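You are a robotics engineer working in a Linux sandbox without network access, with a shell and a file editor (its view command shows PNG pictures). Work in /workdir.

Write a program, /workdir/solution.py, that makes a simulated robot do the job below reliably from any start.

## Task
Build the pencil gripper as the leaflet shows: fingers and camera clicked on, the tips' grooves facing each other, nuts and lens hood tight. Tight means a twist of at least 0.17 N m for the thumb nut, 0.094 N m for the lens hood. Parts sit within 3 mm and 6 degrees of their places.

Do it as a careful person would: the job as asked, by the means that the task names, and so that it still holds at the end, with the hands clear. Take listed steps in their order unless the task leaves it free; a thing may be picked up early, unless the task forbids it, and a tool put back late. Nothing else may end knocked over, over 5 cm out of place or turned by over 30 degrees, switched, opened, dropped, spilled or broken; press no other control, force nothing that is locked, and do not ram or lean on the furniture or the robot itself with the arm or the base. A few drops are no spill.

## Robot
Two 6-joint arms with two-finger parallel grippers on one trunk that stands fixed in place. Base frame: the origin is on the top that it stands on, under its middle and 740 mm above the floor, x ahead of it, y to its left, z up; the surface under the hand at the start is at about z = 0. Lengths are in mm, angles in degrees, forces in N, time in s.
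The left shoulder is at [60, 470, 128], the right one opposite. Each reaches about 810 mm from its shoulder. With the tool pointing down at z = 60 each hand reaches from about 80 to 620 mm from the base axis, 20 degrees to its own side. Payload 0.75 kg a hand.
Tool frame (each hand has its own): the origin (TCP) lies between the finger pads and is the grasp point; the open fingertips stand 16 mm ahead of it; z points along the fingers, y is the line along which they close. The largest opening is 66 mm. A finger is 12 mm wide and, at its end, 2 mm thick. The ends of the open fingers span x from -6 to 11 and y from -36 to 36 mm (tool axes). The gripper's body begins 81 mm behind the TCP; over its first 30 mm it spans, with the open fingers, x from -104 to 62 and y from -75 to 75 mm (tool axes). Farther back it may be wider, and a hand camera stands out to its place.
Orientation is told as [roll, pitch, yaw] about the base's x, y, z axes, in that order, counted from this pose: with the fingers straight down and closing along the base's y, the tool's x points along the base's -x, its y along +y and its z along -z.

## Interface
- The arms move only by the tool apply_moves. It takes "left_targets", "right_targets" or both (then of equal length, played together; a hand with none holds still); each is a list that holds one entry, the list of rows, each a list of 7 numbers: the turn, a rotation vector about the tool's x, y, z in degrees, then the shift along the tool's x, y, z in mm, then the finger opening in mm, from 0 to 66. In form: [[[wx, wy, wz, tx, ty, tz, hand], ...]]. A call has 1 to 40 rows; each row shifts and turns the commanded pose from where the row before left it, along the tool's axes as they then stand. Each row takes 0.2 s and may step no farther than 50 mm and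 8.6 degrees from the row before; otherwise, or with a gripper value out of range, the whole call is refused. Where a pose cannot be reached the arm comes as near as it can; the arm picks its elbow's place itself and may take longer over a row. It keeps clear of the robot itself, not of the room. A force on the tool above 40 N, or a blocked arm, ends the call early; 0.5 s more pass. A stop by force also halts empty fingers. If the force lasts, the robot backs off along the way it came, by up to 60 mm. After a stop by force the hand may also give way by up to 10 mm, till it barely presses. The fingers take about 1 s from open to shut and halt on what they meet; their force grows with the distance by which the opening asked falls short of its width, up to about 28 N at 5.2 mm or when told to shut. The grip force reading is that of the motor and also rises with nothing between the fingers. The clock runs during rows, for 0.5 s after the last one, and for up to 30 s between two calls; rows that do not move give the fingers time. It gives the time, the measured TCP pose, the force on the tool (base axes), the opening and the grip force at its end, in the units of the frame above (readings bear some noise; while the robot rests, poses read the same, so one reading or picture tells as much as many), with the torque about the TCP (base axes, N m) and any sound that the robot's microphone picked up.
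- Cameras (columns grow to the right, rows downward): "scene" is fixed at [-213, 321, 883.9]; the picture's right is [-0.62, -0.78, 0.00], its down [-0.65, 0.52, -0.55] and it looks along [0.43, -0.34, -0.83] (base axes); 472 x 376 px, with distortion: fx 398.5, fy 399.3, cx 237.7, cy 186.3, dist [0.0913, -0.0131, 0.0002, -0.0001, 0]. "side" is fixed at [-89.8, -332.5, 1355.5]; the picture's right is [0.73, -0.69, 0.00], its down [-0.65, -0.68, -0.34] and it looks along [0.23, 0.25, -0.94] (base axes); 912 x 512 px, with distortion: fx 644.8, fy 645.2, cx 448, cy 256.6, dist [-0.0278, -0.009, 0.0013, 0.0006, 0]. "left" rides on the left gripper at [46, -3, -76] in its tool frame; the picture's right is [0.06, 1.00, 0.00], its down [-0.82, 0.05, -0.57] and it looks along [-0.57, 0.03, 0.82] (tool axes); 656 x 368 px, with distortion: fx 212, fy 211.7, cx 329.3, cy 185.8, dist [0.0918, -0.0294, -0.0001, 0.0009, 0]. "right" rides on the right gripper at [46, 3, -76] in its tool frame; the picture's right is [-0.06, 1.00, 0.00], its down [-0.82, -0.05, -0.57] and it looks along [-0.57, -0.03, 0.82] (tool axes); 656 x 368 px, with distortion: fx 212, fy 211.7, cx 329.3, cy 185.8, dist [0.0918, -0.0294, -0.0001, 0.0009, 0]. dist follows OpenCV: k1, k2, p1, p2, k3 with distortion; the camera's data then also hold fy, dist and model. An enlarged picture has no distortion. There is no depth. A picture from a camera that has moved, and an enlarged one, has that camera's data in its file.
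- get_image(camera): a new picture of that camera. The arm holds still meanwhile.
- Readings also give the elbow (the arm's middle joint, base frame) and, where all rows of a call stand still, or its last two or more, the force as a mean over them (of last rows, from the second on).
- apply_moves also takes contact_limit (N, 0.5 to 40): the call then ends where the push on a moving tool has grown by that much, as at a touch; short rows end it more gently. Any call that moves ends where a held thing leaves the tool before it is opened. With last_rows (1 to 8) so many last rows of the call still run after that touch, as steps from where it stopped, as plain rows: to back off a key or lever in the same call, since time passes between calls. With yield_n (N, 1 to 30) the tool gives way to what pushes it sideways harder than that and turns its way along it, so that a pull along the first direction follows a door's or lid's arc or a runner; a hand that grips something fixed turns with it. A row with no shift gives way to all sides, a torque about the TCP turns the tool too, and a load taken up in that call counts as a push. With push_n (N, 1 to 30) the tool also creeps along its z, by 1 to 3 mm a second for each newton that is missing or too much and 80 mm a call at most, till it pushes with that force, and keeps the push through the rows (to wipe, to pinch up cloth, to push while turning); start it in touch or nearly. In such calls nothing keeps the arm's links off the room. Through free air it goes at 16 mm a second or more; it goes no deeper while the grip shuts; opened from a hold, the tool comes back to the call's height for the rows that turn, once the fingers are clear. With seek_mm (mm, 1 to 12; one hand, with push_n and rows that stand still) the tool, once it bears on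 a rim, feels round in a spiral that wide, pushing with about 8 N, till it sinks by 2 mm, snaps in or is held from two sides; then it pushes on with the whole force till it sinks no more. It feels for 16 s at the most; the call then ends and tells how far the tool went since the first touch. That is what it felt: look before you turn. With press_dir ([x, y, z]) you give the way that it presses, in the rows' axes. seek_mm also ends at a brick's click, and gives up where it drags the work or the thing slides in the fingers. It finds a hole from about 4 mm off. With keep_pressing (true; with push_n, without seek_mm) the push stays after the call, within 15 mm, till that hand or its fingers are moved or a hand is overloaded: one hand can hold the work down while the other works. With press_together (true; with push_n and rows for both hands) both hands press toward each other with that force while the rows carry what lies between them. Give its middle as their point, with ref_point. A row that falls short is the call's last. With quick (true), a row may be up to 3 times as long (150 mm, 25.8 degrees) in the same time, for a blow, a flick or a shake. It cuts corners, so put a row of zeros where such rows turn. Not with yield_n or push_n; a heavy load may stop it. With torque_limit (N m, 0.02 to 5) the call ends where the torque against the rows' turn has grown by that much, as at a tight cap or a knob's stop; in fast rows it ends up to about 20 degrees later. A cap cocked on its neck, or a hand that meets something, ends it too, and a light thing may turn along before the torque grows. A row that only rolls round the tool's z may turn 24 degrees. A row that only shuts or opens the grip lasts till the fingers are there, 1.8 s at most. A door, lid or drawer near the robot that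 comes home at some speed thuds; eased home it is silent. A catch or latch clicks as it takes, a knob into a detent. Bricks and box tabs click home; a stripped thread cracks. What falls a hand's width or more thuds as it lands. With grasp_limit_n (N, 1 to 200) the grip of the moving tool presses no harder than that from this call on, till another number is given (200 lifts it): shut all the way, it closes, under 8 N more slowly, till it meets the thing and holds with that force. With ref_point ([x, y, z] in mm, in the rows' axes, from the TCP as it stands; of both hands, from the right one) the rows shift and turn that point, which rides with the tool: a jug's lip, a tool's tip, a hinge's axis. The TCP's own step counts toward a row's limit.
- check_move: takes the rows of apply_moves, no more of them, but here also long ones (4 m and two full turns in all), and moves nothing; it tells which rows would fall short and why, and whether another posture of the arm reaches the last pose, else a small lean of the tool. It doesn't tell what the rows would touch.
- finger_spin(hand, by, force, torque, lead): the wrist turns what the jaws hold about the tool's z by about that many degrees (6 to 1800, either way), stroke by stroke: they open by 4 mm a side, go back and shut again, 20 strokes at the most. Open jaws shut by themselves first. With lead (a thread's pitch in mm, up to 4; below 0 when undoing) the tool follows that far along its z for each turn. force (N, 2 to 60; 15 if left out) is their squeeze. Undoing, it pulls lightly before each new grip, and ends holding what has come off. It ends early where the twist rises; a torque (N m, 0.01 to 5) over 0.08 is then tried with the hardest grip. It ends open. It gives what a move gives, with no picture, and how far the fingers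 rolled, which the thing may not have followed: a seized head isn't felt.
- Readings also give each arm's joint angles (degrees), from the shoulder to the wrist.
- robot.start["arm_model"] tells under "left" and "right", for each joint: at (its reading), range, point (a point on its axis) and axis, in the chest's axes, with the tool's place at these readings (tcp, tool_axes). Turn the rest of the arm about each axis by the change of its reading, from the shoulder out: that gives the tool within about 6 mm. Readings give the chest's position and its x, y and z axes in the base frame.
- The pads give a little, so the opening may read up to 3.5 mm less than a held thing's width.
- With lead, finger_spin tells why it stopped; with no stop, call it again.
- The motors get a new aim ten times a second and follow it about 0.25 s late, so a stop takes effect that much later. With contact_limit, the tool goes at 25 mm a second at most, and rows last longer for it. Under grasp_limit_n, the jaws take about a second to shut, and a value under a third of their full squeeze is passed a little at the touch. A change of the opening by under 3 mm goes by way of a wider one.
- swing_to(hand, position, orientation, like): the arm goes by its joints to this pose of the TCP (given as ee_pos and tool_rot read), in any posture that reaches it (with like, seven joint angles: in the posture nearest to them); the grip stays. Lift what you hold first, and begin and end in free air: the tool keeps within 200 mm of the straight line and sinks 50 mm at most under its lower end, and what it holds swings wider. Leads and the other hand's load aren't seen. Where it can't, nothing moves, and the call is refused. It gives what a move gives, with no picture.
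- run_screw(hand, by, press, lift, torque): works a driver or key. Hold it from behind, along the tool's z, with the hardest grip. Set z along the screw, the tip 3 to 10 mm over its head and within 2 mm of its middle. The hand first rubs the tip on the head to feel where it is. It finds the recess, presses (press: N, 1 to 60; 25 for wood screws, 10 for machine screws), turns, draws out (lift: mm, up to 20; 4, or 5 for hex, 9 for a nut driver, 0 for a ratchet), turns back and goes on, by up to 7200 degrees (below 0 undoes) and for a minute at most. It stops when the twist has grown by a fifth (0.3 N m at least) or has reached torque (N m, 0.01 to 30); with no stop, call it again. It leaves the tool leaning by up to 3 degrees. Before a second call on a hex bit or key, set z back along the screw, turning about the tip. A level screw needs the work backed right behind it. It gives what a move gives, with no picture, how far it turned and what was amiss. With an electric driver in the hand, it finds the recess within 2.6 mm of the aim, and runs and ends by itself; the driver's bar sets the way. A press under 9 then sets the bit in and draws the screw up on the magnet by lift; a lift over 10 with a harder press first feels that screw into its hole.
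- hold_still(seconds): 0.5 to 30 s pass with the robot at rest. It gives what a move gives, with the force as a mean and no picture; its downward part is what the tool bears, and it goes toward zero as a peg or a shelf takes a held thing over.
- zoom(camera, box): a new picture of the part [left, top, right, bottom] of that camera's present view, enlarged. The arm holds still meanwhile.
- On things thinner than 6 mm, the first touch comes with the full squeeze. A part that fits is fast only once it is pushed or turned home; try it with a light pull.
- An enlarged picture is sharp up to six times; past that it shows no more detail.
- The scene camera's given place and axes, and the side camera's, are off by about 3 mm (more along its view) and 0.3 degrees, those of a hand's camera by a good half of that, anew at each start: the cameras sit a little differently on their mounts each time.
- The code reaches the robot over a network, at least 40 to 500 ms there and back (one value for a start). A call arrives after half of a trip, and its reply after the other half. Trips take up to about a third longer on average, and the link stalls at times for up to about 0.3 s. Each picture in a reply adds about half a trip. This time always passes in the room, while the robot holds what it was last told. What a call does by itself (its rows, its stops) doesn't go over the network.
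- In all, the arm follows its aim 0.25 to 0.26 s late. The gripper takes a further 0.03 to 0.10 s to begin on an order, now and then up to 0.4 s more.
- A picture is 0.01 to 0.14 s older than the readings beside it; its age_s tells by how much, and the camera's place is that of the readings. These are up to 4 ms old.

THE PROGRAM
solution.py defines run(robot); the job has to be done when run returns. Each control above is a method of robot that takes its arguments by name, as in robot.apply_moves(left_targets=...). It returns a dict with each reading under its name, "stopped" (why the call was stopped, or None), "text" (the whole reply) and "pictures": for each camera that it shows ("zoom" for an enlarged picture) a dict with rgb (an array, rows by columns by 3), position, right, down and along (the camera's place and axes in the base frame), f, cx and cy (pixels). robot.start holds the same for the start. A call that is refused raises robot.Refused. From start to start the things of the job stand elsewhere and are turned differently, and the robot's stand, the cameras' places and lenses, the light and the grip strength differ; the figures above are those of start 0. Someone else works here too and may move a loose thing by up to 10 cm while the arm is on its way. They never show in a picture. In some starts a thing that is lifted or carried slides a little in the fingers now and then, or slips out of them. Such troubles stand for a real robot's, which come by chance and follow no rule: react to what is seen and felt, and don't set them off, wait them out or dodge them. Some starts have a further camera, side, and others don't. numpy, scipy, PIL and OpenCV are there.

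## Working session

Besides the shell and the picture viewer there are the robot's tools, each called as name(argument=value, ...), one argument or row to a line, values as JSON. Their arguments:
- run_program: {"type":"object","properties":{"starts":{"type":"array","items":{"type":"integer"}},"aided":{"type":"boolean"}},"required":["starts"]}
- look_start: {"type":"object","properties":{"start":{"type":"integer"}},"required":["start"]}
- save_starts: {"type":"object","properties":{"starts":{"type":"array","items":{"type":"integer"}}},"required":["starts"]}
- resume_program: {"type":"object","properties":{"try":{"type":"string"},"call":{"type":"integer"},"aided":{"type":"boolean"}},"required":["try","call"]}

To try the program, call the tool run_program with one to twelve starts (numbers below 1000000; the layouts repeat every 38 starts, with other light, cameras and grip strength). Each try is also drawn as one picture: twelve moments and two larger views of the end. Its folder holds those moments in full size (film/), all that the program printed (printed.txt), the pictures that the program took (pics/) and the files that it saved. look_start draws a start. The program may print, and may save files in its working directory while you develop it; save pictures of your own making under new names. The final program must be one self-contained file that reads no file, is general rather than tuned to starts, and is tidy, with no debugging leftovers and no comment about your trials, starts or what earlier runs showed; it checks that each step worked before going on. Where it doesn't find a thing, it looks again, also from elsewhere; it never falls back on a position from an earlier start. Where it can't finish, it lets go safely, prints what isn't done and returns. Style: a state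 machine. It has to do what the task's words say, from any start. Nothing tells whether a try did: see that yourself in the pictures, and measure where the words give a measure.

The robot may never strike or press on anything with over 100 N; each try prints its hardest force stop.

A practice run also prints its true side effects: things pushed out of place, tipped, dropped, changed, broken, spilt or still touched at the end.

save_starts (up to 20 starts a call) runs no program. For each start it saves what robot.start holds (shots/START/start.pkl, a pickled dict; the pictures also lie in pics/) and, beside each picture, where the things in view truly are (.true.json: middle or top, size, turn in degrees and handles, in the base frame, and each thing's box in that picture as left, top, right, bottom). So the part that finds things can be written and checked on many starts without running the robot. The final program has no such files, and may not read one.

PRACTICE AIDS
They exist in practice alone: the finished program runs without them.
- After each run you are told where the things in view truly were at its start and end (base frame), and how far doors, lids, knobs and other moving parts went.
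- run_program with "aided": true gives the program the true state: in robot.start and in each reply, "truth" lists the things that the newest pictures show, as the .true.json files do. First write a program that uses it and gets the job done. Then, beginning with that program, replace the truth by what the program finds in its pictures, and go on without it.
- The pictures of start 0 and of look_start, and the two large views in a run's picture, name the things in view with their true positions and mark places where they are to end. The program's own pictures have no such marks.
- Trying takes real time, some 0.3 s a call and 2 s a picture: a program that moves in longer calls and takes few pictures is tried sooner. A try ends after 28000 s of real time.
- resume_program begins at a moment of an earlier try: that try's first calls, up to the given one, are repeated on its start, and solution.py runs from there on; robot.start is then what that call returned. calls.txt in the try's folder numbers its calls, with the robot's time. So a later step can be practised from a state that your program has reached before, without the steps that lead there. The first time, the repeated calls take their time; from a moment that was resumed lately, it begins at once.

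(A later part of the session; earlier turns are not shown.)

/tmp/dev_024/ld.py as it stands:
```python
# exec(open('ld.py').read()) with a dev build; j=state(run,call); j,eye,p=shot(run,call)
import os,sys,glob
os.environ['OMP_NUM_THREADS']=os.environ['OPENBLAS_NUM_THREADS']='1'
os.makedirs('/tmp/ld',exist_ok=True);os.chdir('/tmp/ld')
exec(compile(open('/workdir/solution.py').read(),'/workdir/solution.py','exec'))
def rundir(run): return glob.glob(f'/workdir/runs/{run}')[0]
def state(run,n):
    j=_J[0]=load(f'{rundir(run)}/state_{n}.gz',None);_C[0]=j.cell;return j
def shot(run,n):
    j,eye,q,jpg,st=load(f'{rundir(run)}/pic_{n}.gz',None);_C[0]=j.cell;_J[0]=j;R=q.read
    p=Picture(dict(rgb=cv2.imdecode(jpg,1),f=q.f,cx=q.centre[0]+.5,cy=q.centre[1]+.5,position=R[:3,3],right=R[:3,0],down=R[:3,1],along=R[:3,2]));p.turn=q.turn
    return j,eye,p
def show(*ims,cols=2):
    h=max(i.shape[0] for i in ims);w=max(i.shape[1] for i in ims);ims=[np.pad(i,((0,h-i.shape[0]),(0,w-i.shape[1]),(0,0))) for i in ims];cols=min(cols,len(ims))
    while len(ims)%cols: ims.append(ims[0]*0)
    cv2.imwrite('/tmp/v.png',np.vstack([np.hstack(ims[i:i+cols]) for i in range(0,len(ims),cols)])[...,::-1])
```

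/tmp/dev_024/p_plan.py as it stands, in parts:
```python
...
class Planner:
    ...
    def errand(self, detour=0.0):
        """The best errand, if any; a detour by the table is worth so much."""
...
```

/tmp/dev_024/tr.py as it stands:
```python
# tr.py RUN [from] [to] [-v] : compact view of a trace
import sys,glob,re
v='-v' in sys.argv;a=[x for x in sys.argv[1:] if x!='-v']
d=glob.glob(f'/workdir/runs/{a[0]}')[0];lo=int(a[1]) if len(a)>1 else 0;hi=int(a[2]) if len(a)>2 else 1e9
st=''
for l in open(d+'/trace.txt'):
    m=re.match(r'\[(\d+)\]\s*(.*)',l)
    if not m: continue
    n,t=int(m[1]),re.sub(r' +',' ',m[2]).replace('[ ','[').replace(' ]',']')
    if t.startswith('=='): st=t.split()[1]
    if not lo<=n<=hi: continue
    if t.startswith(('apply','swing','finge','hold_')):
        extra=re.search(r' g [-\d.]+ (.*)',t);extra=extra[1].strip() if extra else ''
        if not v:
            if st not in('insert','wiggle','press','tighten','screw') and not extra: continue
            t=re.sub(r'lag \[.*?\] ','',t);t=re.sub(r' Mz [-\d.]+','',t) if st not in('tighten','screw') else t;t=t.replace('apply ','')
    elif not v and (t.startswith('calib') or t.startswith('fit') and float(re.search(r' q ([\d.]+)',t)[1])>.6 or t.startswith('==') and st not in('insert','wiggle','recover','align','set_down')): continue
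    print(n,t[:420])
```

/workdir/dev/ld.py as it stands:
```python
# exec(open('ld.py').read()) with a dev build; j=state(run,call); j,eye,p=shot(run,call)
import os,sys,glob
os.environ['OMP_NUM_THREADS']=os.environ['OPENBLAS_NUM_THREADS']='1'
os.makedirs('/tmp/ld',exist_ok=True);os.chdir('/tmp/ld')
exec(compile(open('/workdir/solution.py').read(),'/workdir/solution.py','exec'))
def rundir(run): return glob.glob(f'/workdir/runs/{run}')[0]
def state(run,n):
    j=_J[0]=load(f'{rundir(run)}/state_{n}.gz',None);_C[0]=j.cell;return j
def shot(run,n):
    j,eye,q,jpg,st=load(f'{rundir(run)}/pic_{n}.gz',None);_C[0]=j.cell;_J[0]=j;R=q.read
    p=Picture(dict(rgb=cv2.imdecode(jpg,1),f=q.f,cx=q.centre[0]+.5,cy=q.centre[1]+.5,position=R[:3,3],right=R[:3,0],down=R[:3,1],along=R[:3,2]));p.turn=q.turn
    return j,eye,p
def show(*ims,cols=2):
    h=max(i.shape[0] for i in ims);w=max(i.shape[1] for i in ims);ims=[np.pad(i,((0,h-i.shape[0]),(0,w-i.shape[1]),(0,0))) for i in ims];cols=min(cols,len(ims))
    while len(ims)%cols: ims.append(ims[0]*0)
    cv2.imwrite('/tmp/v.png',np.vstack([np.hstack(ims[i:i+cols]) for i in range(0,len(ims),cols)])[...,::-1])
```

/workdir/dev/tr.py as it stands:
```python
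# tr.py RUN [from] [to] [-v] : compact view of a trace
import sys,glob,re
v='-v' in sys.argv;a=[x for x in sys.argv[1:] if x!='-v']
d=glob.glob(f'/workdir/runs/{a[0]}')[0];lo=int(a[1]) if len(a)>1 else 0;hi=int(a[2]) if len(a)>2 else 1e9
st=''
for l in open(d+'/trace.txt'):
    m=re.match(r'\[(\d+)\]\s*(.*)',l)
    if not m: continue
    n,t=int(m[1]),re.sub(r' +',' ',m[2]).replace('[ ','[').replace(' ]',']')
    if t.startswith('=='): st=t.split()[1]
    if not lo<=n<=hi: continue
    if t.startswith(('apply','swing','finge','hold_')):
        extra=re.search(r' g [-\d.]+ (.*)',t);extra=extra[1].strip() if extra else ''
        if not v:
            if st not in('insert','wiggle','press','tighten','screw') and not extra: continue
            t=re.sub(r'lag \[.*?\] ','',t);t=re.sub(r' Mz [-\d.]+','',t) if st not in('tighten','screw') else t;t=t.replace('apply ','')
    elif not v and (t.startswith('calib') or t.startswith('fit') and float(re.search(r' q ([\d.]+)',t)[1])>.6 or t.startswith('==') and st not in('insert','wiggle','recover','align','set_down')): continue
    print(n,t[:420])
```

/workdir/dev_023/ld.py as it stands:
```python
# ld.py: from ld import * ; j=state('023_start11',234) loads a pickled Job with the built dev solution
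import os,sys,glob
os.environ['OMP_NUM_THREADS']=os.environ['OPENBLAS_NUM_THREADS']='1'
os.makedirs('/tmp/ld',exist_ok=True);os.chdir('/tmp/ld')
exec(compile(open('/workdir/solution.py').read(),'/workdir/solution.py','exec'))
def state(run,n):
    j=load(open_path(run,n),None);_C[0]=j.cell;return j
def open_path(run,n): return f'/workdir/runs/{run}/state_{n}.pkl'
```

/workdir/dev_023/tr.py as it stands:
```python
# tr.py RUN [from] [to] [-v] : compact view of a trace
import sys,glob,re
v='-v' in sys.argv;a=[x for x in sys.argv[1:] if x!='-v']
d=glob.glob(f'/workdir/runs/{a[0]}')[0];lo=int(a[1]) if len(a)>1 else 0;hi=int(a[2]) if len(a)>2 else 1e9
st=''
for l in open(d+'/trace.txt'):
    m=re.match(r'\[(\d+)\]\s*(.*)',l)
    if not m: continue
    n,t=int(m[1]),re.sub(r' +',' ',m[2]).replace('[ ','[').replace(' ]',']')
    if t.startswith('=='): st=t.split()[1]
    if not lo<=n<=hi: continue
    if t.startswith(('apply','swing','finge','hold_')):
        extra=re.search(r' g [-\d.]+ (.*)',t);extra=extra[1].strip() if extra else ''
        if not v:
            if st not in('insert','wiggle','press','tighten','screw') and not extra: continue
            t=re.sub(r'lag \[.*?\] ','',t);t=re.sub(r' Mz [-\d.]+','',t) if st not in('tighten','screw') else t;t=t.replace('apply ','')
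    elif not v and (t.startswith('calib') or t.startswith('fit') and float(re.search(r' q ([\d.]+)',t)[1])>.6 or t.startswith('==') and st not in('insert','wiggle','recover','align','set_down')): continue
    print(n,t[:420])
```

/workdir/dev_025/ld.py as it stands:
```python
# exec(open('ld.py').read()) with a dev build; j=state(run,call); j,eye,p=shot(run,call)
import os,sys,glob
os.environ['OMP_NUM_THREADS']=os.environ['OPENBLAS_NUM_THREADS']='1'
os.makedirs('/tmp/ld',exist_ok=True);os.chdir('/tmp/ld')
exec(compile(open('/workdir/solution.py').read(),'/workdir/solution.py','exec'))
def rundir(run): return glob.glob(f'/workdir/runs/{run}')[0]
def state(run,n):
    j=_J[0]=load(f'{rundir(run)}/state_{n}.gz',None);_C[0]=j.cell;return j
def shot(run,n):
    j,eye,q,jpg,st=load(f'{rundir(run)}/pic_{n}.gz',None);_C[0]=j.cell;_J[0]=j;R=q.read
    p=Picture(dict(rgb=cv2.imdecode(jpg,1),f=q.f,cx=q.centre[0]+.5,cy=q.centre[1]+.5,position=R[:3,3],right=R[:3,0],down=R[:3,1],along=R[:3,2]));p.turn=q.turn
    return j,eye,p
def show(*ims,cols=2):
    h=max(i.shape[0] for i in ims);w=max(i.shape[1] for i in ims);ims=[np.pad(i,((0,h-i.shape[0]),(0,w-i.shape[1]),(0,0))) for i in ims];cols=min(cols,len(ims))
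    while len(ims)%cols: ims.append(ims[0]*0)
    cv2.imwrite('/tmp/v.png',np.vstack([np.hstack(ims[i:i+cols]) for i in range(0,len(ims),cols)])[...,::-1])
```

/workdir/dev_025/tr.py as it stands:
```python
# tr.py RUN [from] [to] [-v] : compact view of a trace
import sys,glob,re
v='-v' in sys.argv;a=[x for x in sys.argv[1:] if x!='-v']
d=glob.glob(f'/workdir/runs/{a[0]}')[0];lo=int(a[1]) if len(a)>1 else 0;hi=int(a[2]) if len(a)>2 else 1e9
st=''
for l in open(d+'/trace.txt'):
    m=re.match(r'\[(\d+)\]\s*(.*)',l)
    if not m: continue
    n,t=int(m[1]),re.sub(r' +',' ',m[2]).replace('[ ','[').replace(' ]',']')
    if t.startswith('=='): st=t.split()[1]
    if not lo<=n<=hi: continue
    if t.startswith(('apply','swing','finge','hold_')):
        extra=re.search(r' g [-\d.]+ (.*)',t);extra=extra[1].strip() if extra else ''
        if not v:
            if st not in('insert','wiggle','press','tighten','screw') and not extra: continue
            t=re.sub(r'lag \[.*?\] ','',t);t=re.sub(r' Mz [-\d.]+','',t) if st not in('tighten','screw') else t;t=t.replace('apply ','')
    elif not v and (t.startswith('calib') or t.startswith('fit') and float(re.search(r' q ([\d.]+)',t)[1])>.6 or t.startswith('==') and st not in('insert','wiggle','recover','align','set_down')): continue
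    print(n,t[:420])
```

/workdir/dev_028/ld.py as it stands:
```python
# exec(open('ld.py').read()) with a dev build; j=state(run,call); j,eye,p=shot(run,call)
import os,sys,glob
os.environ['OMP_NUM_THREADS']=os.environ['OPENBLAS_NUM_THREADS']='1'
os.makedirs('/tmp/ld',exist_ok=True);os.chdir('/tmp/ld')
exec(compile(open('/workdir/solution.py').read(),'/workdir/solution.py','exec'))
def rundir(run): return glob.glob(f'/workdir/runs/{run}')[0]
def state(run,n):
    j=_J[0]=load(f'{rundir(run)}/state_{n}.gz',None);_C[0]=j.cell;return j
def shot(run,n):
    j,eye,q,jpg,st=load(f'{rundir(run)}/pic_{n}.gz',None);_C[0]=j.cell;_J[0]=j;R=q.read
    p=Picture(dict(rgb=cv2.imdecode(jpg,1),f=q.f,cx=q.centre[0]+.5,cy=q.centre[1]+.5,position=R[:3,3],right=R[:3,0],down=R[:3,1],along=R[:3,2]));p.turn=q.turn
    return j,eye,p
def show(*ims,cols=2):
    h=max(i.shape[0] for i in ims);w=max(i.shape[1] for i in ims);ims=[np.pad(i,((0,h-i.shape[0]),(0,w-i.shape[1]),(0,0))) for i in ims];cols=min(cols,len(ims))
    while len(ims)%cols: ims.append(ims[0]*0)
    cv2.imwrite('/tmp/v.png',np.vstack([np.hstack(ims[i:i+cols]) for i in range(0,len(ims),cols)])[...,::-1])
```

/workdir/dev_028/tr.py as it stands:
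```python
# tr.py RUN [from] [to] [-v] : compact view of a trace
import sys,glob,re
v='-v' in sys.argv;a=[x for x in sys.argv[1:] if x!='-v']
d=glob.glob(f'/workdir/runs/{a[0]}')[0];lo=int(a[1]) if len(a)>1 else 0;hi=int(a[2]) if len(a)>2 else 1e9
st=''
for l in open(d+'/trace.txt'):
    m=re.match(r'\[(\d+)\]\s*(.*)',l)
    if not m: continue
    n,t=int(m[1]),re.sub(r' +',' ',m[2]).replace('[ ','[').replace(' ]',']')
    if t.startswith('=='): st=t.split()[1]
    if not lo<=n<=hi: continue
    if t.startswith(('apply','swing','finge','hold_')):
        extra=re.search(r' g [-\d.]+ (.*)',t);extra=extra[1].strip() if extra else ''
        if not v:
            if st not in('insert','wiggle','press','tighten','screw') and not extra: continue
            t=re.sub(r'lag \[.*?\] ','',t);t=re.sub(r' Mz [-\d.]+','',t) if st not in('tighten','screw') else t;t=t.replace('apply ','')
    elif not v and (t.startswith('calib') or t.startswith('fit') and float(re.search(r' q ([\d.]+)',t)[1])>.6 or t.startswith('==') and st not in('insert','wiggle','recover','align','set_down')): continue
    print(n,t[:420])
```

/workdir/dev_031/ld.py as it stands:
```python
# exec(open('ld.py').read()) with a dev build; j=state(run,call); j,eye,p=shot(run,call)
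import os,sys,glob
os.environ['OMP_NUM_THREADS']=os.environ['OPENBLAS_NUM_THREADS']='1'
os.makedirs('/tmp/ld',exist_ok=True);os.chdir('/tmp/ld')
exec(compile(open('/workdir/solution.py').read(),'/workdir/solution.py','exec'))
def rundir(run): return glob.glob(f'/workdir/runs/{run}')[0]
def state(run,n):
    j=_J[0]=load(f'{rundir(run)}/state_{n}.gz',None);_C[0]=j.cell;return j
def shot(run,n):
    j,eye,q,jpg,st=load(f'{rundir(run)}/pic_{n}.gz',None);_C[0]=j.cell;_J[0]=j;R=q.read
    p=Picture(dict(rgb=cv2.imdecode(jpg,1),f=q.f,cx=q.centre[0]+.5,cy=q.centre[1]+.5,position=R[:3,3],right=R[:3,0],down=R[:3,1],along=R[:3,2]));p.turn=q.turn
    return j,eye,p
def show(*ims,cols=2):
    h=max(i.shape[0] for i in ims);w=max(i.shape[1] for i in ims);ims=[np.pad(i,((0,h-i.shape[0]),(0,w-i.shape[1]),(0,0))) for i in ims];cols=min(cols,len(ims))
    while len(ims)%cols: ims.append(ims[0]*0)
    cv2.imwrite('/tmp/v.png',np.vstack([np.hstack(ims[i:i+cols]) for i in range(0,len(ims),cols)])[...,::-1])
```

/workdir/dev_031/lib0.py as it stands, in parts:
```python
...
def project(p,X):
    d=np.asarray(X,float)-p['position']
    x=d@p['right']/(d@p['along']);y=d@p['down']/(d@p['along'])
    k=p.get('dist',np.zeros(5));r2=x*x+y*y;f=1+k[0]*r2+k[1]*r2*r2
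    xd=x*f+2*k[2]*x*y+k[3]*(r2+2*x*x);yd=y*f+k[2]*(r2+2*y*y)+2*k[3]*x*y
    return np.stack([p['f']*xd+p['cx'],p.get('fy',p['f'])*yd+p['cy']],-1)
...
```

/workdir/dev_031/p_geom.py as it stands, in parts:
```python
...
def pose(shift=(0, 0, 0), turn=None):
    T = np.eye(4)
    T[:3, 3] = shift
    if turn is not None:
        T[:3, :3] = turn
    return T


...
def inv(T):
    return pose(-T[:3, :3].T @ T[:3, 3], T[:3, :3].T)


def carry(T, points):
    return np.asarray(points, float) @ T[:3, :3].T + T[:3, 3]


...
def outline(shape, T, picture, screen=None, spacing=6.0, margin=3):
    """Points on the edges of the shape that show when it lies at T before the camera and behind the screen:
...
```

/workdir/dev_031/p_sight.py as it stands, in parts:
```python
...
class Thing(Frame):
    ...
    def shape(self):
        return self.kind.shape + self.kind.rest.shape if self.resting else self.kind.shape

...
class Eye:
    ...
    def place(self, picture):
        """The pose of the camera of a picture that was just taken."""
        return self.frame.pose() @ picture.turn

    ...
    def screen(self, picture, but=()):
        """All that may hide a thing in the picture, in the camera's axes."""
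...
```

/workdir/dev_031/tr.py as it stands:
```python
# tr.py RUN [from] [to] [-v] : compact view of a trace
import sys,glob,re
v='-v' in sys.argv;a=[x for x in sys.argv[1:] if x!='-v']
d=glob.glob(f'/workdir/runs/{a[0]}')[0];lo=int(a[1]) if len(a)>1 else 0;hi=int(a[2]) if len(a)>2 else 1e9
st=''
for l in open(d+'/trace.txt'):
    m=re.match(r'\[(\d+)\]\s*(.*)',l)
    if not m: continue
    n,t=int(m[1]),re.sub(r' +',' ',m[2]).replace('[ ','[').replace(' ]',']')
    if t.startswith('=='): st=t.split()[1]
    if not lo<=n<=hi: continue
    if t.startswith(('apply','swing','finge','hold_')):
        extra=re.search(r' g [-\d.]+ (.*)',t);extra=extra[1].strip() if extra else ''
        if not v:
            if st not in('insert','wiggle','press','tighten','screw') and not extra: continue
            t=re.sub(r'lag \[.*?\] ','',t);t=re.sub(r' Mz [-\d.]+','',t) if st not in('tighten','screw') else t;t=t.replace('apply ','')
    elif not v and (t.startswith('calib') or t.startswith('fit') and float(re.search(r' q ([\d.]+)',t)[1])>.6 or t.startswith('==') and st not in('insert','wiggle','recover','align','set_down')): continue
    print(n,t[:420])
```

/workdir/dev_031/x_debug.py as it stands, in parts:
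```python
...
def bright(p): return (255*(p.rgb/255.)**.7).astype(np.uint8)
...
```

```bash
cd /workdir/dev; f(){ python tr.py 031_start$1 $2 $3 -v | grep -v 'fit .*\(base\|cover\)\|calib\|swing' | sed 's/lag \[[^]]*\] //; s/ Mz.* w / w /; s/apply //; s/ w [0-9.]* g.*//' | cut -c1-150; }; f 59 796 796; f 59 807 855; echo; f 47 903 945
```

```text
796 proof 0.72
796 fit right gripper finger q 0.74 n 948 f 530 moved [-0.96 1.54 0.38 0.63 -0.2 0.8] 
796 MOUNTED gripper finger [-0.22 0.75 0.02 0.32 -0.19 0.65] base [322.9 2.18 0.01] -90.02
796 == choose 14 cpu 119
796 == approach 14 cpu 120
796 plan right grooved tip [224. -147. -0.] tilt 0 cost 2.4 lean 16 w 18.3 open 32.3 26.3 yaw 54 
807 fit right grooved tip q 0.70 n 1116 f 559 moved [-0.04 0.05 0.41 -0.14 -0.47 -0.09] 
807 == carry 14 cpu 122
808 r 22 [323.7 49. 196.7] F [-9.3 -16.1 -7.6] h 169.0
810 fit right grooved tip q 0.67 n 773 f 387 moved [0.2 -0.06 -0.18 -0.06 -0.12 0.27] 
810 fit right gripper finger q 0.53 n 122 f 387 moved [-1.53 -0.54 1.05 1.57 -0.13 -0.05] 
811 r 7 [322. 21.7 177.4] F [8.5 15.2 3.9] h 149.6
813 fit right grooved tip q 0.74 n 420 f 212 moved [-0.43 0.18 -0.3 0.18 0.24 -0.17] 
813 fit right gripper finger q 0.51 n 420 f 212 moved [0.16 0.74 -0.76 0.33 0.33 0.37] 
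813 == align 14 cpu 124
814 r 2 [322.2 22.6 169.5] F [8. 14.9 3.8] h 141.7
815 fit right grooved tip q 0.61 n 1244 f 621 moved [0.47 0.09 0.6 0.45 0.02 -0.54] 
815 fit right gripper finger q 0.46 n 629 f 621 moved [1.39 -0.39 1.06 -0.73 -0.07 0.31] 
816 r 3 [322.2 22. 166.6] F [-2. -3.3 3.7] h 138.8
817 r 3 [322.2 22.1 166.6] F [-1.6 -2.3 6.] h 138.8
817 == insert 14 cpu 124
817 part vs seat [0.51 -0.42 15.8 -0.27 -0.37 -0.16] in hand [0.72 0.07 -0.44 0.02 -0.13 -0.09]
818 r 6 [322. 22.4 166.7] F [6.7 11.8 7.3] h 138.9
818 == wiggle 14 cpu 124 2.0
819 r 20 [321.6 23.3 166.9] F [-2.9 -5.8 1.5] h 139.1
820 r 6 [321.6 24.4 166.6] F [1.2 3.5 14.3] h 138.8
820 == wiggle 14 cpu 124 3.0
821 r 20 [320.5 23. 166.6] F [-7. -12.8 -1.7] h 138.8
822 r 6 [321.8 23.4 166.5] F [1. 2.9 14.6] h 138.8
822 == wiggle 14 cpu 124 4.0
823 r 20 [320.4 22.9 166.8] F [-5.5 -9.4 -0.5] h 139.0
824 r 6 [320.6 24.3 166.3] F [3.2 8.3 17.] h 138.5
825 r 6 [320.8 23.5 166.8] F [-6.2 -7.5 4.4] h 139.0
825 == recover 14 cpu 125 the grooved tip does not go in
825 == back_off 14 cpu 125
826 r 1 [320.8 23.6 166.8] F [0.8 3.2 1.3] h 139.0
827 r 3 [320.8 23.6 166.9] F [1.3 2.3 0.7] h 139.1
828 r 4 [320.5 22.9 180.6] F [-7. -13.3 -4.9] h 152.9
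828 == review 14 cpu 125
829 fit right grooved tip q 0.66 n 1115 f 558 moved [0.29 0.08 0.29 0.16 -0.26 -0.2] 
829 == carry 14 cpu 125
830 r 8 [321.9 50.3 196.7] F [-8.8 -16.5 -6.9] h 168.9
832 fit right grooved tip q 0.70 n 770 f 387 moved [-0.13 -0.06 -0.18 -0.1 -0.25 0.03] 
832 fit right gripper finger q 0.50 n 120 f 387 moved [0.28 -0.26 0.72 1.41 -0.06 0.33] 
833 r 7 [323.5 22.1 180.9] F [8.5 15. 4.5] h 153.2
835 fit right grooved tip q 0.72 n 422 f 212 moved [-0.13 0.17 -0.31 0.23 0.11 -0.13] 
835 fit right gripper finger q 0.79 n 507 f 212 moved [6.92 -0.23 0.41 -0.61 -0.1 -0.41] 
835 == align 14 cpu 126
836 r 4 [323.8 16. 171.7] F [6.7 11.7 3.7] h 143.9
837 r 3 [322.1 14.9 171.7] F [-0.1 -0. -1.4] h 143.9
838 r 3 [321.7 15.6 172.3] F [-2.2 -3.8 -2.1] h 144.5
839 r 3 [323.3 16.5 172.8] F [1.3 1.7 0.2] h 145.0
840 r 3 [322.9 16.4 172.7] F [2.6 4.2 0.6] h 144.9
841 fit right grooved tip q 0.63 n 1239 f 620 moved [0.39 0.05 0.41 0.29 -0.03 -0.33] 
841 fit right gripper finger q 0.80 n 582 f 620 moved [0.81 -0.06 0.84 -0.72 -0.05 -0.16] 
842 r 3 [322.4 15.7 172.7] F [4.4 7.2 2.2] h 144.9
843 fit right grooved tip q 0.62 n 1239 f 620 moved [0.33 0.1 0.4 0.25 -0. -0.26] 
843 fit right gripper finger q 0.79 n 593 f 620 moved [0.66 -0.31 1.01 -0.49 0.06 -0.15] 
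844 r 3 [323. 16.6 162.2] F [-6.6 -11.5 -3.9] h 134.5
844 == insert 14 cpu 128
844 part vs seat [-0.47 -0.23 11.53 -0.62 -1.16 0.39] in hand [0.84 0.12 -0.38 0.13 -0.31 -0.23]
845 r 6 [323.1 15.7 154.7] F [7.9 13.9 2.8] h 127.0
846 r 6 [322.6 16.8 150.8] F [3.6 6.6 7.7] h 123.1
846 == press 14 cpu 128
846 part vs seat [-1.5 -0.23 0.11 0.13 0.58 0.02] in hand [0.84 0.12 -0.38 0.13 -0.31 -0.23]
847 r 5 [322.5 16.8 150.6] F [-1.7 -1.9 10.1] h 122.9
847 == centre 14 cpu 128
847 part vs seat [-1.55 -0.2 -0.1 0.38 0.63 0.05] in hand [0.84 0.12 -0.38 0.13 -0.31 -0.23]
848 r 3 [323.1 18.9 150.8] F [-2.3 -4.1 2.8] h 123.1
849 r 3 [322.5 18.2 150.5] F [-3. -4.6 1.9] h 122.8
849 == release 14 cpu 128
849 part vs seat [-1.55 -0.26 -0.25 0.3 1.03 -0.01] in hand [0.84 0.12 -0.38 0.13 -0.31 -0.23]
850 r 3 [322.3 18.3 150.5] F [-2.1 -3.4 2.8] h 122.8
851 r 3 [322.6 19.2 148.8] F [-2.4 -3.7 0.8] h 121.0
852 r 9 [323. 18.5 192.2] F [-7.8 -12.7 -5.2]
852 == verify 14 cpu 128
853 r 3 [323.4 19.2 194.1] F [-4.4 -7.5 -2.5]
855 proof 0.77
855 fit right grooved tip q 0.83 n 969 f 631 moved [-0.55 0.54 1.29 -0.01 -0.03 0.29] 
855 MOUNTED grooved tip [0.13 0.52 0.04 -0.1 -0.06 0.2] base [322.92 2.19 0.01] -90.02
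855 == choose 15 cpu 129
855 == approach 15 cpu 129
855 plan right grooved tip [484. -274. 0.] tilt 0 cost 1.4 lean 8 w 18.3 open 32.3 26.3 yaw 28 

903 fit right grooved tip q 0.73 n 890 f 501 moved [-0.14 0.03 0.75 0.31 0.59 -0.33] 
903 == carry 15 cpu 197
904 r 15 [328.2 15. 198.7] F [-5. -8. -2.7] h 169.3
906 fit right grooved tip q 0.80 n 629 f 357 moved [-0.2 0. 0.02 0.09 0.23 -0.42] 
906 fit right gripper finger q 0.78 n 106 f 357 moved [4.8 0.07 -0.09 -0.36 0.75 0.27] 
907 r 5 [329.7 -5.7 178.3] F [3.2 4.6 3.] h 148.9
909 fit right grooved tip q 0.80 n 375 f 212 moved [-0.16 -0.07 0. -0.13 -0.27 0.07] 
909 fit right gripper finger q 0.58 n 472 f 212 moved [0.4 1.03 1.93 1.25 -0.23 0.35] 
909 == align 15 cpu 199
910 r 2 [327.7 -7.5 174.] F [9.3 10.1 1.6] h 144.5
911 fit right grooved tip q 0.78 n 982 f 552 moved [-0.38 -0.03 0.33 -0.11 0.23 -0.65] 
911 fit right gripper finger q 0.54 n 401 f 552 moved [-3.24 0.24 5.02 0.16 0.3 0.39] 
912 r 3 [327.6 -7.4 167.4] F [0.8 1. 4.4] h 138.0
913 r 3 [328.4 -7.2 167.3] F [1.4 1.4 7.] h 137.9
913 == insert 15 cpu 199
913 part vs seat [-0.56 -0.6 14.93 0.15 0.5 -0.32] in hand [-1.17 -0.04 -1.83 0.06 0.78 -0.25]
914 r 6 [328.7 -7.6 167.] F [7. 8.7 5.4] h 137.7
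914 == wiggle 15 cpu 199 2.0
915 r 20 [328.2 -6.9 167.6] F [-5.9 -9.6 -0.9] h 138.2
916 r 6 [332.3 -6.7 166.8] F [5.3 3. 14.8] h 137.4
917 r 6 [331.6 -6.3 166.7] F [4.4 2.3 13.] h 137.4
917 == wiggle 15 cpu 199 3.0
918 r 20 [328. -6.4 167.5] F [-5.1 -9.5 -0.1] h 138.1
919 r 6 [331.7 -5.6 166.6] F [5.9 3.8 15.1] h 137.2
920 r 6 [330.6 -5.7 166.6] F [5.6 4.5 14.4] h 137.2
920 == wiggle 15 cpu 199 4.0
921 r 20 [327.5 -5.8 167.5] F [-5.1 -7.4 0.7] h 138.1
922 r 6 [332. -5.1 166.6] F [3.5 2.3 13.4] h 137.2
923 r 7 [331.8 -5.2 166.4] F [4.1 2.8 12.7] h 137.1
923 == recover 15 cpu 199 the grooved tip does not go in
923 == back_off 15 cpu 199
924 r 1 [332. -5.1 167.2] F [-4. -4.7 -2.4] h 137.8
925 r 3 [332.3 -5.1 167.5] F [-3. -4.2 -2.5] h 138.1
926 r 4 [333.1 -4.9 183.6] F [-0.1 1. -3.6] h 154.3
926 == review 15 cpu 199
927 fit right grooved tip q 0.71 n 894 f 500 moved [-0.52 -0.08 1.04 -0.23 1.49 -0.19] 
927 == carry 15 cpu 200
928 r 5 [327.8 21.6 197.7] F [-6.1 -10.3 -4.4] h 168.7
930 fit right grooved tip q 0.80 n 635 f 356 moved [0.05 -0.45 0.68 -0.19 0.72 0.09] 
930 fit right gripper finger q 0.00 n 0 f 356 moved [6.5 -0.54 -0.69 -0.13 -1.28 -0.26] 
931 r 6 [328. -6.6 181.3] F [1.4 2.8 3.4] h 152.8
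933 fit right grooved tip q 0.79 n 375 f 212 moved [-0.39 -0.18 -0.01 -0.12 0.3 0.24] 
933 fit right gripper finger q 0.82 n 560 f 212 moved [-3.91 -0.19 0.5 1.75 -0.37 0.4] 
933 == align 15 cpu 201
934 r 4 [327.1 -10.5 174.2] F [7.5 10.9 1.6] h 145.6
935 r 3 [328. -10.7 174.1] F [1.5 1.6 -1.] h 145.5
936 fit right grooved tip q 0.70 n 979 f 549 moved [-0.69 -0.02 0.16 -0.29 0.56 -0.46] 
936 fit right gripper finger q 0.78 n 474 f 549 moved [-3.33 -0.41 5.3 0.36 -1.07 -0.77] 
937 r 3 [327.7 -12.3 173.6] F [7.6 10. 1.8] h 144.9
938 r 3 [327.9 -12.1 173.6] F [0.1 0.1 -1.2] h 144.9
939 fit right grooved tip q 0.72 n 980 f 549 moved [-0.49 -0.06 0.32 -0.31 0.18 -0.64] 
939 fit right gripper finger q 0.86 n 397 f 549 moved [-0.38 -0.41 0.59 1.01 0.03 -0.22] 
940 r 3 [327.6 -11.2 166.2] F [-2. -1.8 1.4] h 137.5
940 == insert 15 cpu 202
940 part vs seat [-0.04 0.55 14.47 -0.29 0.66 -0.25] in hand [-1.32 -0.17 -1.16 -0.12 2.08 -0.42]
941 r 6 [327.4 -11.5 157.8] F [0.2 1.3 3.2] h 129.1
942 r 6 [328.8 -11.5 151.5] F [1.2 1.5 6.7] h 122.8
942 == press 15 cpu 202
942 part vs seat [0.1 -0.45 -0.22 0.11 -0.11 -0.17] in hand [-1.32 -0.17 -1.16 -0.12 2.08 -0.42]
943 r 5 [330.5 -10.7 150.9] F [4.3 2.2 13.8] h 122.3
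943 == centre 15 cpu 202
943 part vs seat [1.24 -2.33 -0.72 -0.4 -0.84 -0.12] in hand [-1.32 -0.17 -1.16 -0.12 2.08 -0.42]
944 r 3 [329.8 -11.7 151.1] F [-0.7 1.3 7.1] h 122.4
945 r 3 [329.7 -12.1 151.] F [-0.6 1. 6.5] h 122.4
```

```bash
cd /workdir/dev; grep -n '== recover' ../runs/031_start*/trace.txt | sed 's/.*031_//; s/\/trace.txt:[0-9]*:/ /; s/cpu [0-9]* //' ; f(){ python tr.py 031_start$1 $2 $3 -v | grep -v 'fit .*\(base\|cover\)\|calib\|swing' | sed 's/lag \[[^]]*\] //; s/ Mz.* w / w /; s/apply //' | cut -c1-190; }; n=$(grep '== recover' ../runs/031_start57/trace.txt | sed 's/\[\([0-9]*\)\].*/\1/'); f 57 $((n-12)) $((n+16))
```

```text
start32 [1146] == recover 18 the hand does not come to rest round the lens hood
start34 [749] == recover 14 the grooved tip does not go in
start34 [770] == recover 14 the grooved tip does not go in
start34 [792] == recover 14 the grooved tip does not go in
start34 [951] == recover 18 the lens hood is not where it was
start46 [231] == recover 3 a part has left the hand
start46 [612] == recover 11 a part has left the hand
start46 [626] == recover 11 the thumb nut is not fast in its seat
start46 [1042] == recover 18 a part has left the hand
start46 [1083] == recover 18 a part has left the hand
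start47 [134] == recover 1 the motor is not where it was
start47 [536] == recover 10 the thumb nut is not seen in the hand
start47 [923] == recover 15 the grooved tip does not go in
start47 [1102] == recover 18 the hand does not come to rest round the lens hood
start49 [840] == recover 17 the camera is not where it was
start57 [1019] == recover 18 the grip on the lens hood is not as wide as it should be
start59 [825] == recover 14 the grooved tip does not go in
1007 r 3 [366.4 -0. 95.5] F [0.4 0.9 3.7] h 67.7 w 36.0 g 0.0 
1008 r 9 [367. -0.1 139.2] F [-11.3 -16.6 -6.1] w 36.0 g 0.0 
1008 == verify 17 cpu 157
1009 r 3 [366.7 0.1 139.2] F [-4.9 -6.9 -1.4] w 66.0 g 0.1 
1011 proof 0.81
1011 fit right camera q 0.88 n 1113 f 607 moved [-0.32 0.57 0.71 -0.1 -0.01 0.19] 
1011 MOUNTED camera [-0.28 0.19 0. -0.12 -0.05 0.35] base [320.54 -0.72 0.01] -89.94
1011 == choose 18 cpu 158
1011 == approach 18 cpu 158
1011 plan right lens hood [454. -64. 0.] tilt 0 cost 3.6 lean 0 w 21.8 open 35.8 29.8 yaw 19 
1012 r 38 [455.6 -62.3 64.1] F [3.2 3.5 3.4] w 66.0 g 0.1 
1014 fit right lens hood q 0.89 n 812 f 670 moved [-0.2 0.11 -0.43 -0.02 -0.09 0.67] 
1015 == grasp 18 cpu 159
1015 plan right lens hood [454. -64. 0.] tilt 0 cost 3.1 lean 0 w 21.8 open 35.8 29.8 yaw 20 
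1016 r 5 [454.4 -63.9 60.1] F [15.3 14.5 0.8] w 36.0 g 0.0 
1017 r 8 [454.4 -63.4 19.6] F [3.1 2.7 3.5] w 36.0 g 0.1 
1018 r 1 [453.8 -64.3 18.8] F [-1.2 -1.3 -1.3] w 36.0 g 0.1 
1019 r 3 [454.2 -63.9 19.1] F [1.5 1.6 -0.6] w 0.0 g 17.2 
1019 == recover 18 cpu 159 the grip on the lens hood is not as wide as it should be
1019 == back_off 18 cpu 159
1020 r 1 [454.2 -64.1 17.9] F [-0.4 0.3 -1.7] w 0.0 g 17.1 
1021 r 3 [454.3 -64.3 18.1] F [4.9 4.9 -0.4] w 26.9 g 0.0 
1022 r 9 [454.6 -64.8 66.5] F [-2.5 -2.7 -5.1] w 26.9 g 0.0 
1022 == choose 18 cpu 159
1022 == search 18 cpu 159
1023 r 40 [410. -127.1 294.2] F [13.3 11.7 9.] w 66.0 g 0.1 
1024 r 1 [409.9 -127.3 294.3] F [12.2 11. 8.8] w 66.0 g 0.1 
1028 SIGHTED lens hood lay 0 [425. -117. 7.] up [-0. -0. 1.] score 0.91 q 0.90
1028 things [('hood', 425, -117, 0.91)]
1028 == choose 18 cpu 160
1028 == approach 18 cpu 160
1028 plan right lens hood [425. -117. -0.] tilt 0 cost 2.5 lean 0 w 21.8 open 35.8 29.8 yaw 65 
1029 r 35 [424.8 -117.3 64.2] F [1.9 1.8 3.6] w 66.0 g 0.2 
1031 fit right lens hood q 0.86 n 795 f 668 moved [0.14 0.16 -0.19 -0.03 -0.1 -2.73] 
1032 == grasp 18 cpu 162
1032 plan right lens hood [425. -117. -0.] tilt 0 cost 2.1 lean 0 w 21.8 open 35.8 29.8 yaw 62 
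1033 r 4 [424.9 -117.2 59.5] F [1.7 1.9 3.9] w 36.0 g 0.2 
1034 r 8 [424.6 -117.6 21.5] F [2.5 2. 4.] w 36.0 g 0.0 
1035 r 3 [425.1 -117.7 18.8] F [-2.7 -2.4 2.] w 36.0 g 0.2 
```

```bash
cd /workdir/dev; f(){ python tr.py 031_start$1 $2 $3 -v | grep -v 'fit .*\(base\|cover\)\|calib\|swing' | sed 's/lag \[[^]]*\] //; s/ Mz.* w / w /; s/apply //' | cut -c1-170; }; f 46 608 650;echo; f 47 531 545; echo;  python tr.py 031_start32 1132 1152 -v | sed 's/apply //' | cut -c1-140;
```

```text
608 r 3 [352.3 -124.4 26.9] F [-1.3 -1.6 -0.1] w 22.6 g 33.0 
609 r 5 [351.8 -125.1 46.9] F [-0.3 -0.9 -5.5] h 20.0 w 22.6 g 33.1 
609 == review 11 cpu 90
610 fit right thumb nut q 0.66 n 801 f 597 moved [0.26 -0.15 -0.34 -0.21 0.24 -0.1] 
610 == carry 11 cpu 91
611 r 11 [332.2 -64.7 126.6] F [7. 10.8 1.2] h 99.7 w 0.0 g 26.0 stopped in row 9 (right hand): the held thing left the tool; the commanded pose is now the measured one
612 == recover 11 cpu 91 a part has left the hand
612 == back_off 11 cpu 91
613 r 1 [332.3 -65. 126.2] F [1.2 2.6 -0.1] h 99.3 w 0.0 g 25.5 
614 r 3 [332.3 -64.9 126.3] F [1.5 1.7 0.2] h 99.4 w 0.0 g 25.4 
615 r 1 [332.3 -64.8 126.2] F [0.3 1.9 0.5] w 0.0 g 25.8 
616 r 3 [331.7 -65.2 126.7] F [-3.2 -4.7 -2.6] w 28.9 g 0.1 
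617 r 9 [331.6 -64.8 172.6] F [-0.2 -0.8 -5.4] w 28.9 g 0.0 
617 == verify 11 cpu 91
618 r 3 [331.9 -64.8 173.5] F [1.1 1.4 -3.9] w 65.9 g 0.0 
620 proof 0.00
621 r 19 [312.9 -45.5 205.4] F [4.7 8.8 1.4] w 65.9 g 0.1 
623 proof 0.01
624 r 20 [317.2 -51.9 206.4] F [5.7 9.2 2.4] w 65.9 g 0.0 
626 proof 0.00
626 == recover 11 cpu 100 the thumb nut is not fast in its seat
626 == choose 11 cpu 100
626 == search 11 cpu 100
627 r 23 [276.9 -91.5 295.8] F [6.5 11.1 6.9] w 65.9 g 0.0 
631 SIGHTED thumb nut lay 3 [232. -95. 12.] up [-0. -0. -1.] score 0.47 q 0.83
631 guesses 4s [([232.0, -95.0, 11.0], 0.55), ([320.0, 200.0, 6.0], 0.42)]
632 r 14 [261.3 -94.6 140.9] F [0.4 1. 3.3] w 65.9 g 0.0 
634 fit right gripper finger q 0.81 n 869 f 863 moved [-0.3 -0.44 1.46 0.09 -0.01 -0.1] score 0.33
634 SIGHTED thumb nut lay None [232. -95. 12.] up [-0.02 0.01 -1.] score 0.88 q 0.87
634 things [('nut', 231, -94, 0.88)]
634 == choose 11 cpu 110
634 == inspect 11 cpu 110
635 r 9 [315.8 -10.1 192.8] F [-5.3 -11.6 -4.5] w 65.9 g 0.1 
637 proof 0.69
637 fit right ball bearing q 0.74 n 920 f 1029 moved [0.04 0.26 -2.27 -0.14 -1.5 -0.63] 
638 r 4 [315.1 -12.5 188.6] F [6.9 14.1 3.4] w 65.9 g 0.1 
640 proof 0.71
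640 == choose 11 cpu 112
640 == approach 11 cpu 145
640 plan left thumb nut [231. -95. 24.] tilt 1 cost 15.6 lean 50 w 23.7 open 37.7 37.7 yaw -13 RELAY [171. 10. 12.]
641 r 24 [377.3 -439.1 289.1] F [8.9 1.2 4.2] w 65.9 g 0.0 
643 l 37 [220.9 -91. 62.2] F [-0.5 -1.8 2.9] w 65.9 g 0.1 
645 fit left thumb nut q 0.73 n 917 f 536 moved [0.13 0.93 -0.5 0.84 0.49 1.08] 
646 == grasp 11 cpu 176
646 plan left thumb nut [232. -95. 25.] tilt 1 cost 15.1 lean 50 w 23.7 open 37.7 37.7 yaw -15 RELAY [171. 10. 12.]
647 l 4 [223.4 -91.7 59.4] F [-0.4 -1.6 2.6] w 37.8 g 0.1 
648 l 8 [223.2 -92.4 23.3] F [0.1 -2. 3.4] w 37.8 g 0.1 
649 l 3 [222.8 -92. 20.7] F [-0.7 3.2 0.] w 37.8 g 0.0 
650 l 1 [222.8 -92. 20.6] F [-0.4 2.4 -0.9] w 37.8 g 0.1 

531 l 3 [403.8 37.2 24.4] F [9.8 -13.4 -1.4] w 38.1 g 0.0 
532 l 3 [404.5 37.6 25.3] F [8.8 -12.2 -2.] w 38.1 g 0.0 
533 l 1 [404.2 38.3 24.6] F [6. -7.9 1.3] w 38.1 g 0.0 
534 l 3 [403.9 38.5 21.8] F [7.4 -9.7 1.7] w 22.8 g 33.0 
535 l 5 [402. 41.1 37.9] F [0.3 -0.1 -5.2] h 16.2 w 22.9 g 32.6 
535 == review 10 cpu 108
536 fit left thumb nut q 0.38 n 853 f 539 moved [-0.69 -0.22 -0.47 -2.26 0.18 0.3] 
536 == recover 10 cpu 118 the thumb nut is not seen in the hand
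536 == back_off 10 cpu 118
537 l 1 [402.8 40.4 43.5] F [-2.1 1.2 -0.1] h 21.7 w 22.9 g 32.7 
538 l 3 [402.8 40.5 43.4] F [0.2 -0.8 0.3] h 21.6 w 22.9 g 33.2 
539 l 16 [403.5 40.5 126.9] F [-5.9 9. -3.] h 105.2 w 22.9 g 33.4 
539 == review 10 cpu 118
540 LOOSE fit thumb nut [2.92 0.78 17.94 -18.7 -103.57 -18.65]
540 fit left thumb nut q 0.53 n 847 f 539 moved [0.66 0.78 0.25 -22.17 14.66 5.97] 
540 == rethink 10 cpu 130
540 == carry 10 cpu 159
540 plan left thumb nut [401. 38. 123.] tilt 76 cost 100.0 lean 76 w 23.7 open None None yaw -156 
540 == lay_aside 10 cpu 159
541 l 40 [166.6 0.4 61.7] F [-1.2 11.3 -1.1] h 57.9 w 22.9 g 33.1 
542 l 3 [166. 0. 58.1] F [0.2 -1.6 2.9] h 54.3 w 22.9 g 32.8 
544 l 14 [165.6 0.7 36.2] F [-0.6 1.8 -2.] h 32.3 w 22.9 g 32.8 {'contact_limit': 9} stopped in row 9 (left hand): the force on the tool changed by as much as was asked; 

1132 r 1 [368.4 1.6 117.] lag [0. -1.47 -0.31 0.01 0.01 0.2] F [8.3 15.3 8.8] Mz 0.05 w 19.9 g 32.4 
1133 r 3 [368.3 1.5 116.8] lag [-0. -1.45 -0.39 0.01 0.03 0.29] F [4.6 7.6 2.6] Mz -0.03 w 30.1 g 0.1 
1134 r 4 [367.6 1.4 113.5] lag [-0.02 -1.37 -1.2 -0.07 0.53 -0.06] F [-0.3 -0.2 -0.5] Mz 0.01 w 30.1 g 0.0 
1135 r 3 [368.8 0.6 113.5] lag [-0.08 -1.75 -0.37 0.03 0.03 0.27] F [2.7 4.7 0.2] Mz -0.04 w 30.1 g 0.1 
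1136 r 1 [369. 0.7 113.6] lag [0.05 -1.77 -0.31 0.03 -0. 0.05] F [-3.3 -4.3 -2.2] Mz -0.01 w 30.1 g 0.1 
1137 r 3 [369. 0.8 113.9] lag [0.05 -1.75 -0.29 0.02 0.02 0.05] F [-2.4 -4.5 -2.4] Mz 0.0 w 30.1 g 0.1 
1138 r 3 [368.9 0.9 118.7] lag [0.04 -1.83 0.81 0.02 -0.81 0.05] F [-6.5 -11.6 -0.6] Mz 0.04 w 20.6 g 33.2 
1139 r 1 [368.7 0.5 116.] lag [0.04 0.28 -1.18 0.03 0.54 0.03] F [8.5 13.8 13.5] Mz -0.03 w 20.6 g 32.9 
1140 r 6 [369. 1. 115.9] lag [0.04 -0.57 0.43 0.02 -0.47 0.41] F [-0.6 -1.3 5.1] Mz 0.02 w 20.6 g 33.4 {'torque_limit': 0.08}
1141 r 1 [369.1 1. 116.] lag [0.04 -1.69 0.31 0.02 -0.38 0.41] F [2.9 4.4 3.2] Mz 0.03 w 20.6 g 33.3 
1142 r 3 [369.2 1.1 115.9] lag [0.05 -1.73 0.39 0.02 -0.39 0.41] F [-0.3 -0.7 -0.5] Mz 0.01 w 29.4 g 0.0 
1143 r 4 [368. 0.1 109.6] lag [0.04 -1.59 -1.09 -0.07 0.33 -0.41] F [9.2 16.1 5.3] Mz -0.04 w 29.7 g 0.1 
1144 r 3 [369. 0.5 112.5] lag [0.04 -2.61 -0.86 -0.24 0.02 0.09] F [5.3 9.3 -0.3] Mz -0.01 w 29.4 g 0.1 
1145 r 1 [369.5 1. 119.3] lag [0.06 -1.8 1.09 0.01 -0.87 0.1] F [-3.5 -6.1 -1.8] Mz 0.01 w 29.4 g 0.1 
1146 r 3 [369.4 1. 119.2] lag [0.05 -1.82 1.12 0.01 -0.89 0.1] F [-2.3 -4.3 -1.1] Mz 0.04 w 29.4 g 0.0 
1146 == recover 18 cpu 172 the hand does not come to rest round the lens hood
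1146 == back_off 18 cpu 172
1147 r 1 [369.6 1.3 123.7] lag [0.03 -1.76 0.59 0.02 -0.53 0.09] F [-7.1 -12.6 -4.5] Mz 0.02 w 29.4 g 0.0 
1148 r 3 [369.5 1.5 124.] lag [0.02 -1.81 0.73 0.02 -0.61 0.09] F [-7.2 -12.4 -4.4] Mz 0.05 w 29.4 g 0.0 
1149 r 9 [369.2 1.2 169.] lag [0.03 -1.05 -0.24 -0. -0.22 0.1] F [-6. -12.1 -5.1] Mz 0.02 w 29.4 g 0.0 
1149 == verify 18 cpu 172
1150 r 3 [368.3 1.1 165.7] lag [0.01 -0.94 -1.1 -0.13 0.13 0.1] F [-0.4 -0.5 -0.4] Mz 0.0 w 65.5 g 0.0 
1151 swing r 0 [368.1 0.9 168.2] lag [0.04 -1.84 0.33 0. -0.44 0.08] F [-5.6 -9.9 -5.3] Mz 0.04 w 65.5 g 0.0 
1152 fit right base q 0.86 n 642 f 744 moved [-0.28 -0.12 -0.21 -0.06 0.05 -0.06] 
1152 proof 0.76
1152 fit right lens hood q 0.80 n 791 f 744 moved [0.44 -0.14 1.47 0.35 0.05 0.56] 
1152 == return_to_thread 18 cpu 173
```

```bash
cd /workdir/dev; cat > /tmp/a.py <<'E'
exec(open('/workdir/dev/ld.py').read())
ims=[]
for run,n in (('031_start47',536),('031_start47',540),('031_start46',610)):
    j,eye,p=shot(run,n);part=j.errand.part
    T0=inv(eye.place(p))@part.pose();sc=eye.screen(p,[part])
    im=bright(p);im=cv2.resize(im,None,fx=2,fy=2,interpolation=cv2.INTER_CUBIC);raw=im.copy()
    for u,v in (2*p.project(carry(T0,outline(part.shape(),T0,p,sc,3)[0]))+.5).round().astype(int):
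        if 0<=v<im.shape[0] and 0<=u<im.shape[1]: im[v,u]=(0,255,255)
    c=(2*p.project(carry(T0,part.kind.centre))).astype(int)
    ims.append(im[max(0,c[1]-260):c[1]+260,c[0]-220:c[0]+220])
show(*ims,cols=3)
E
python /tmp/a.py
```

```text
(no output)
```

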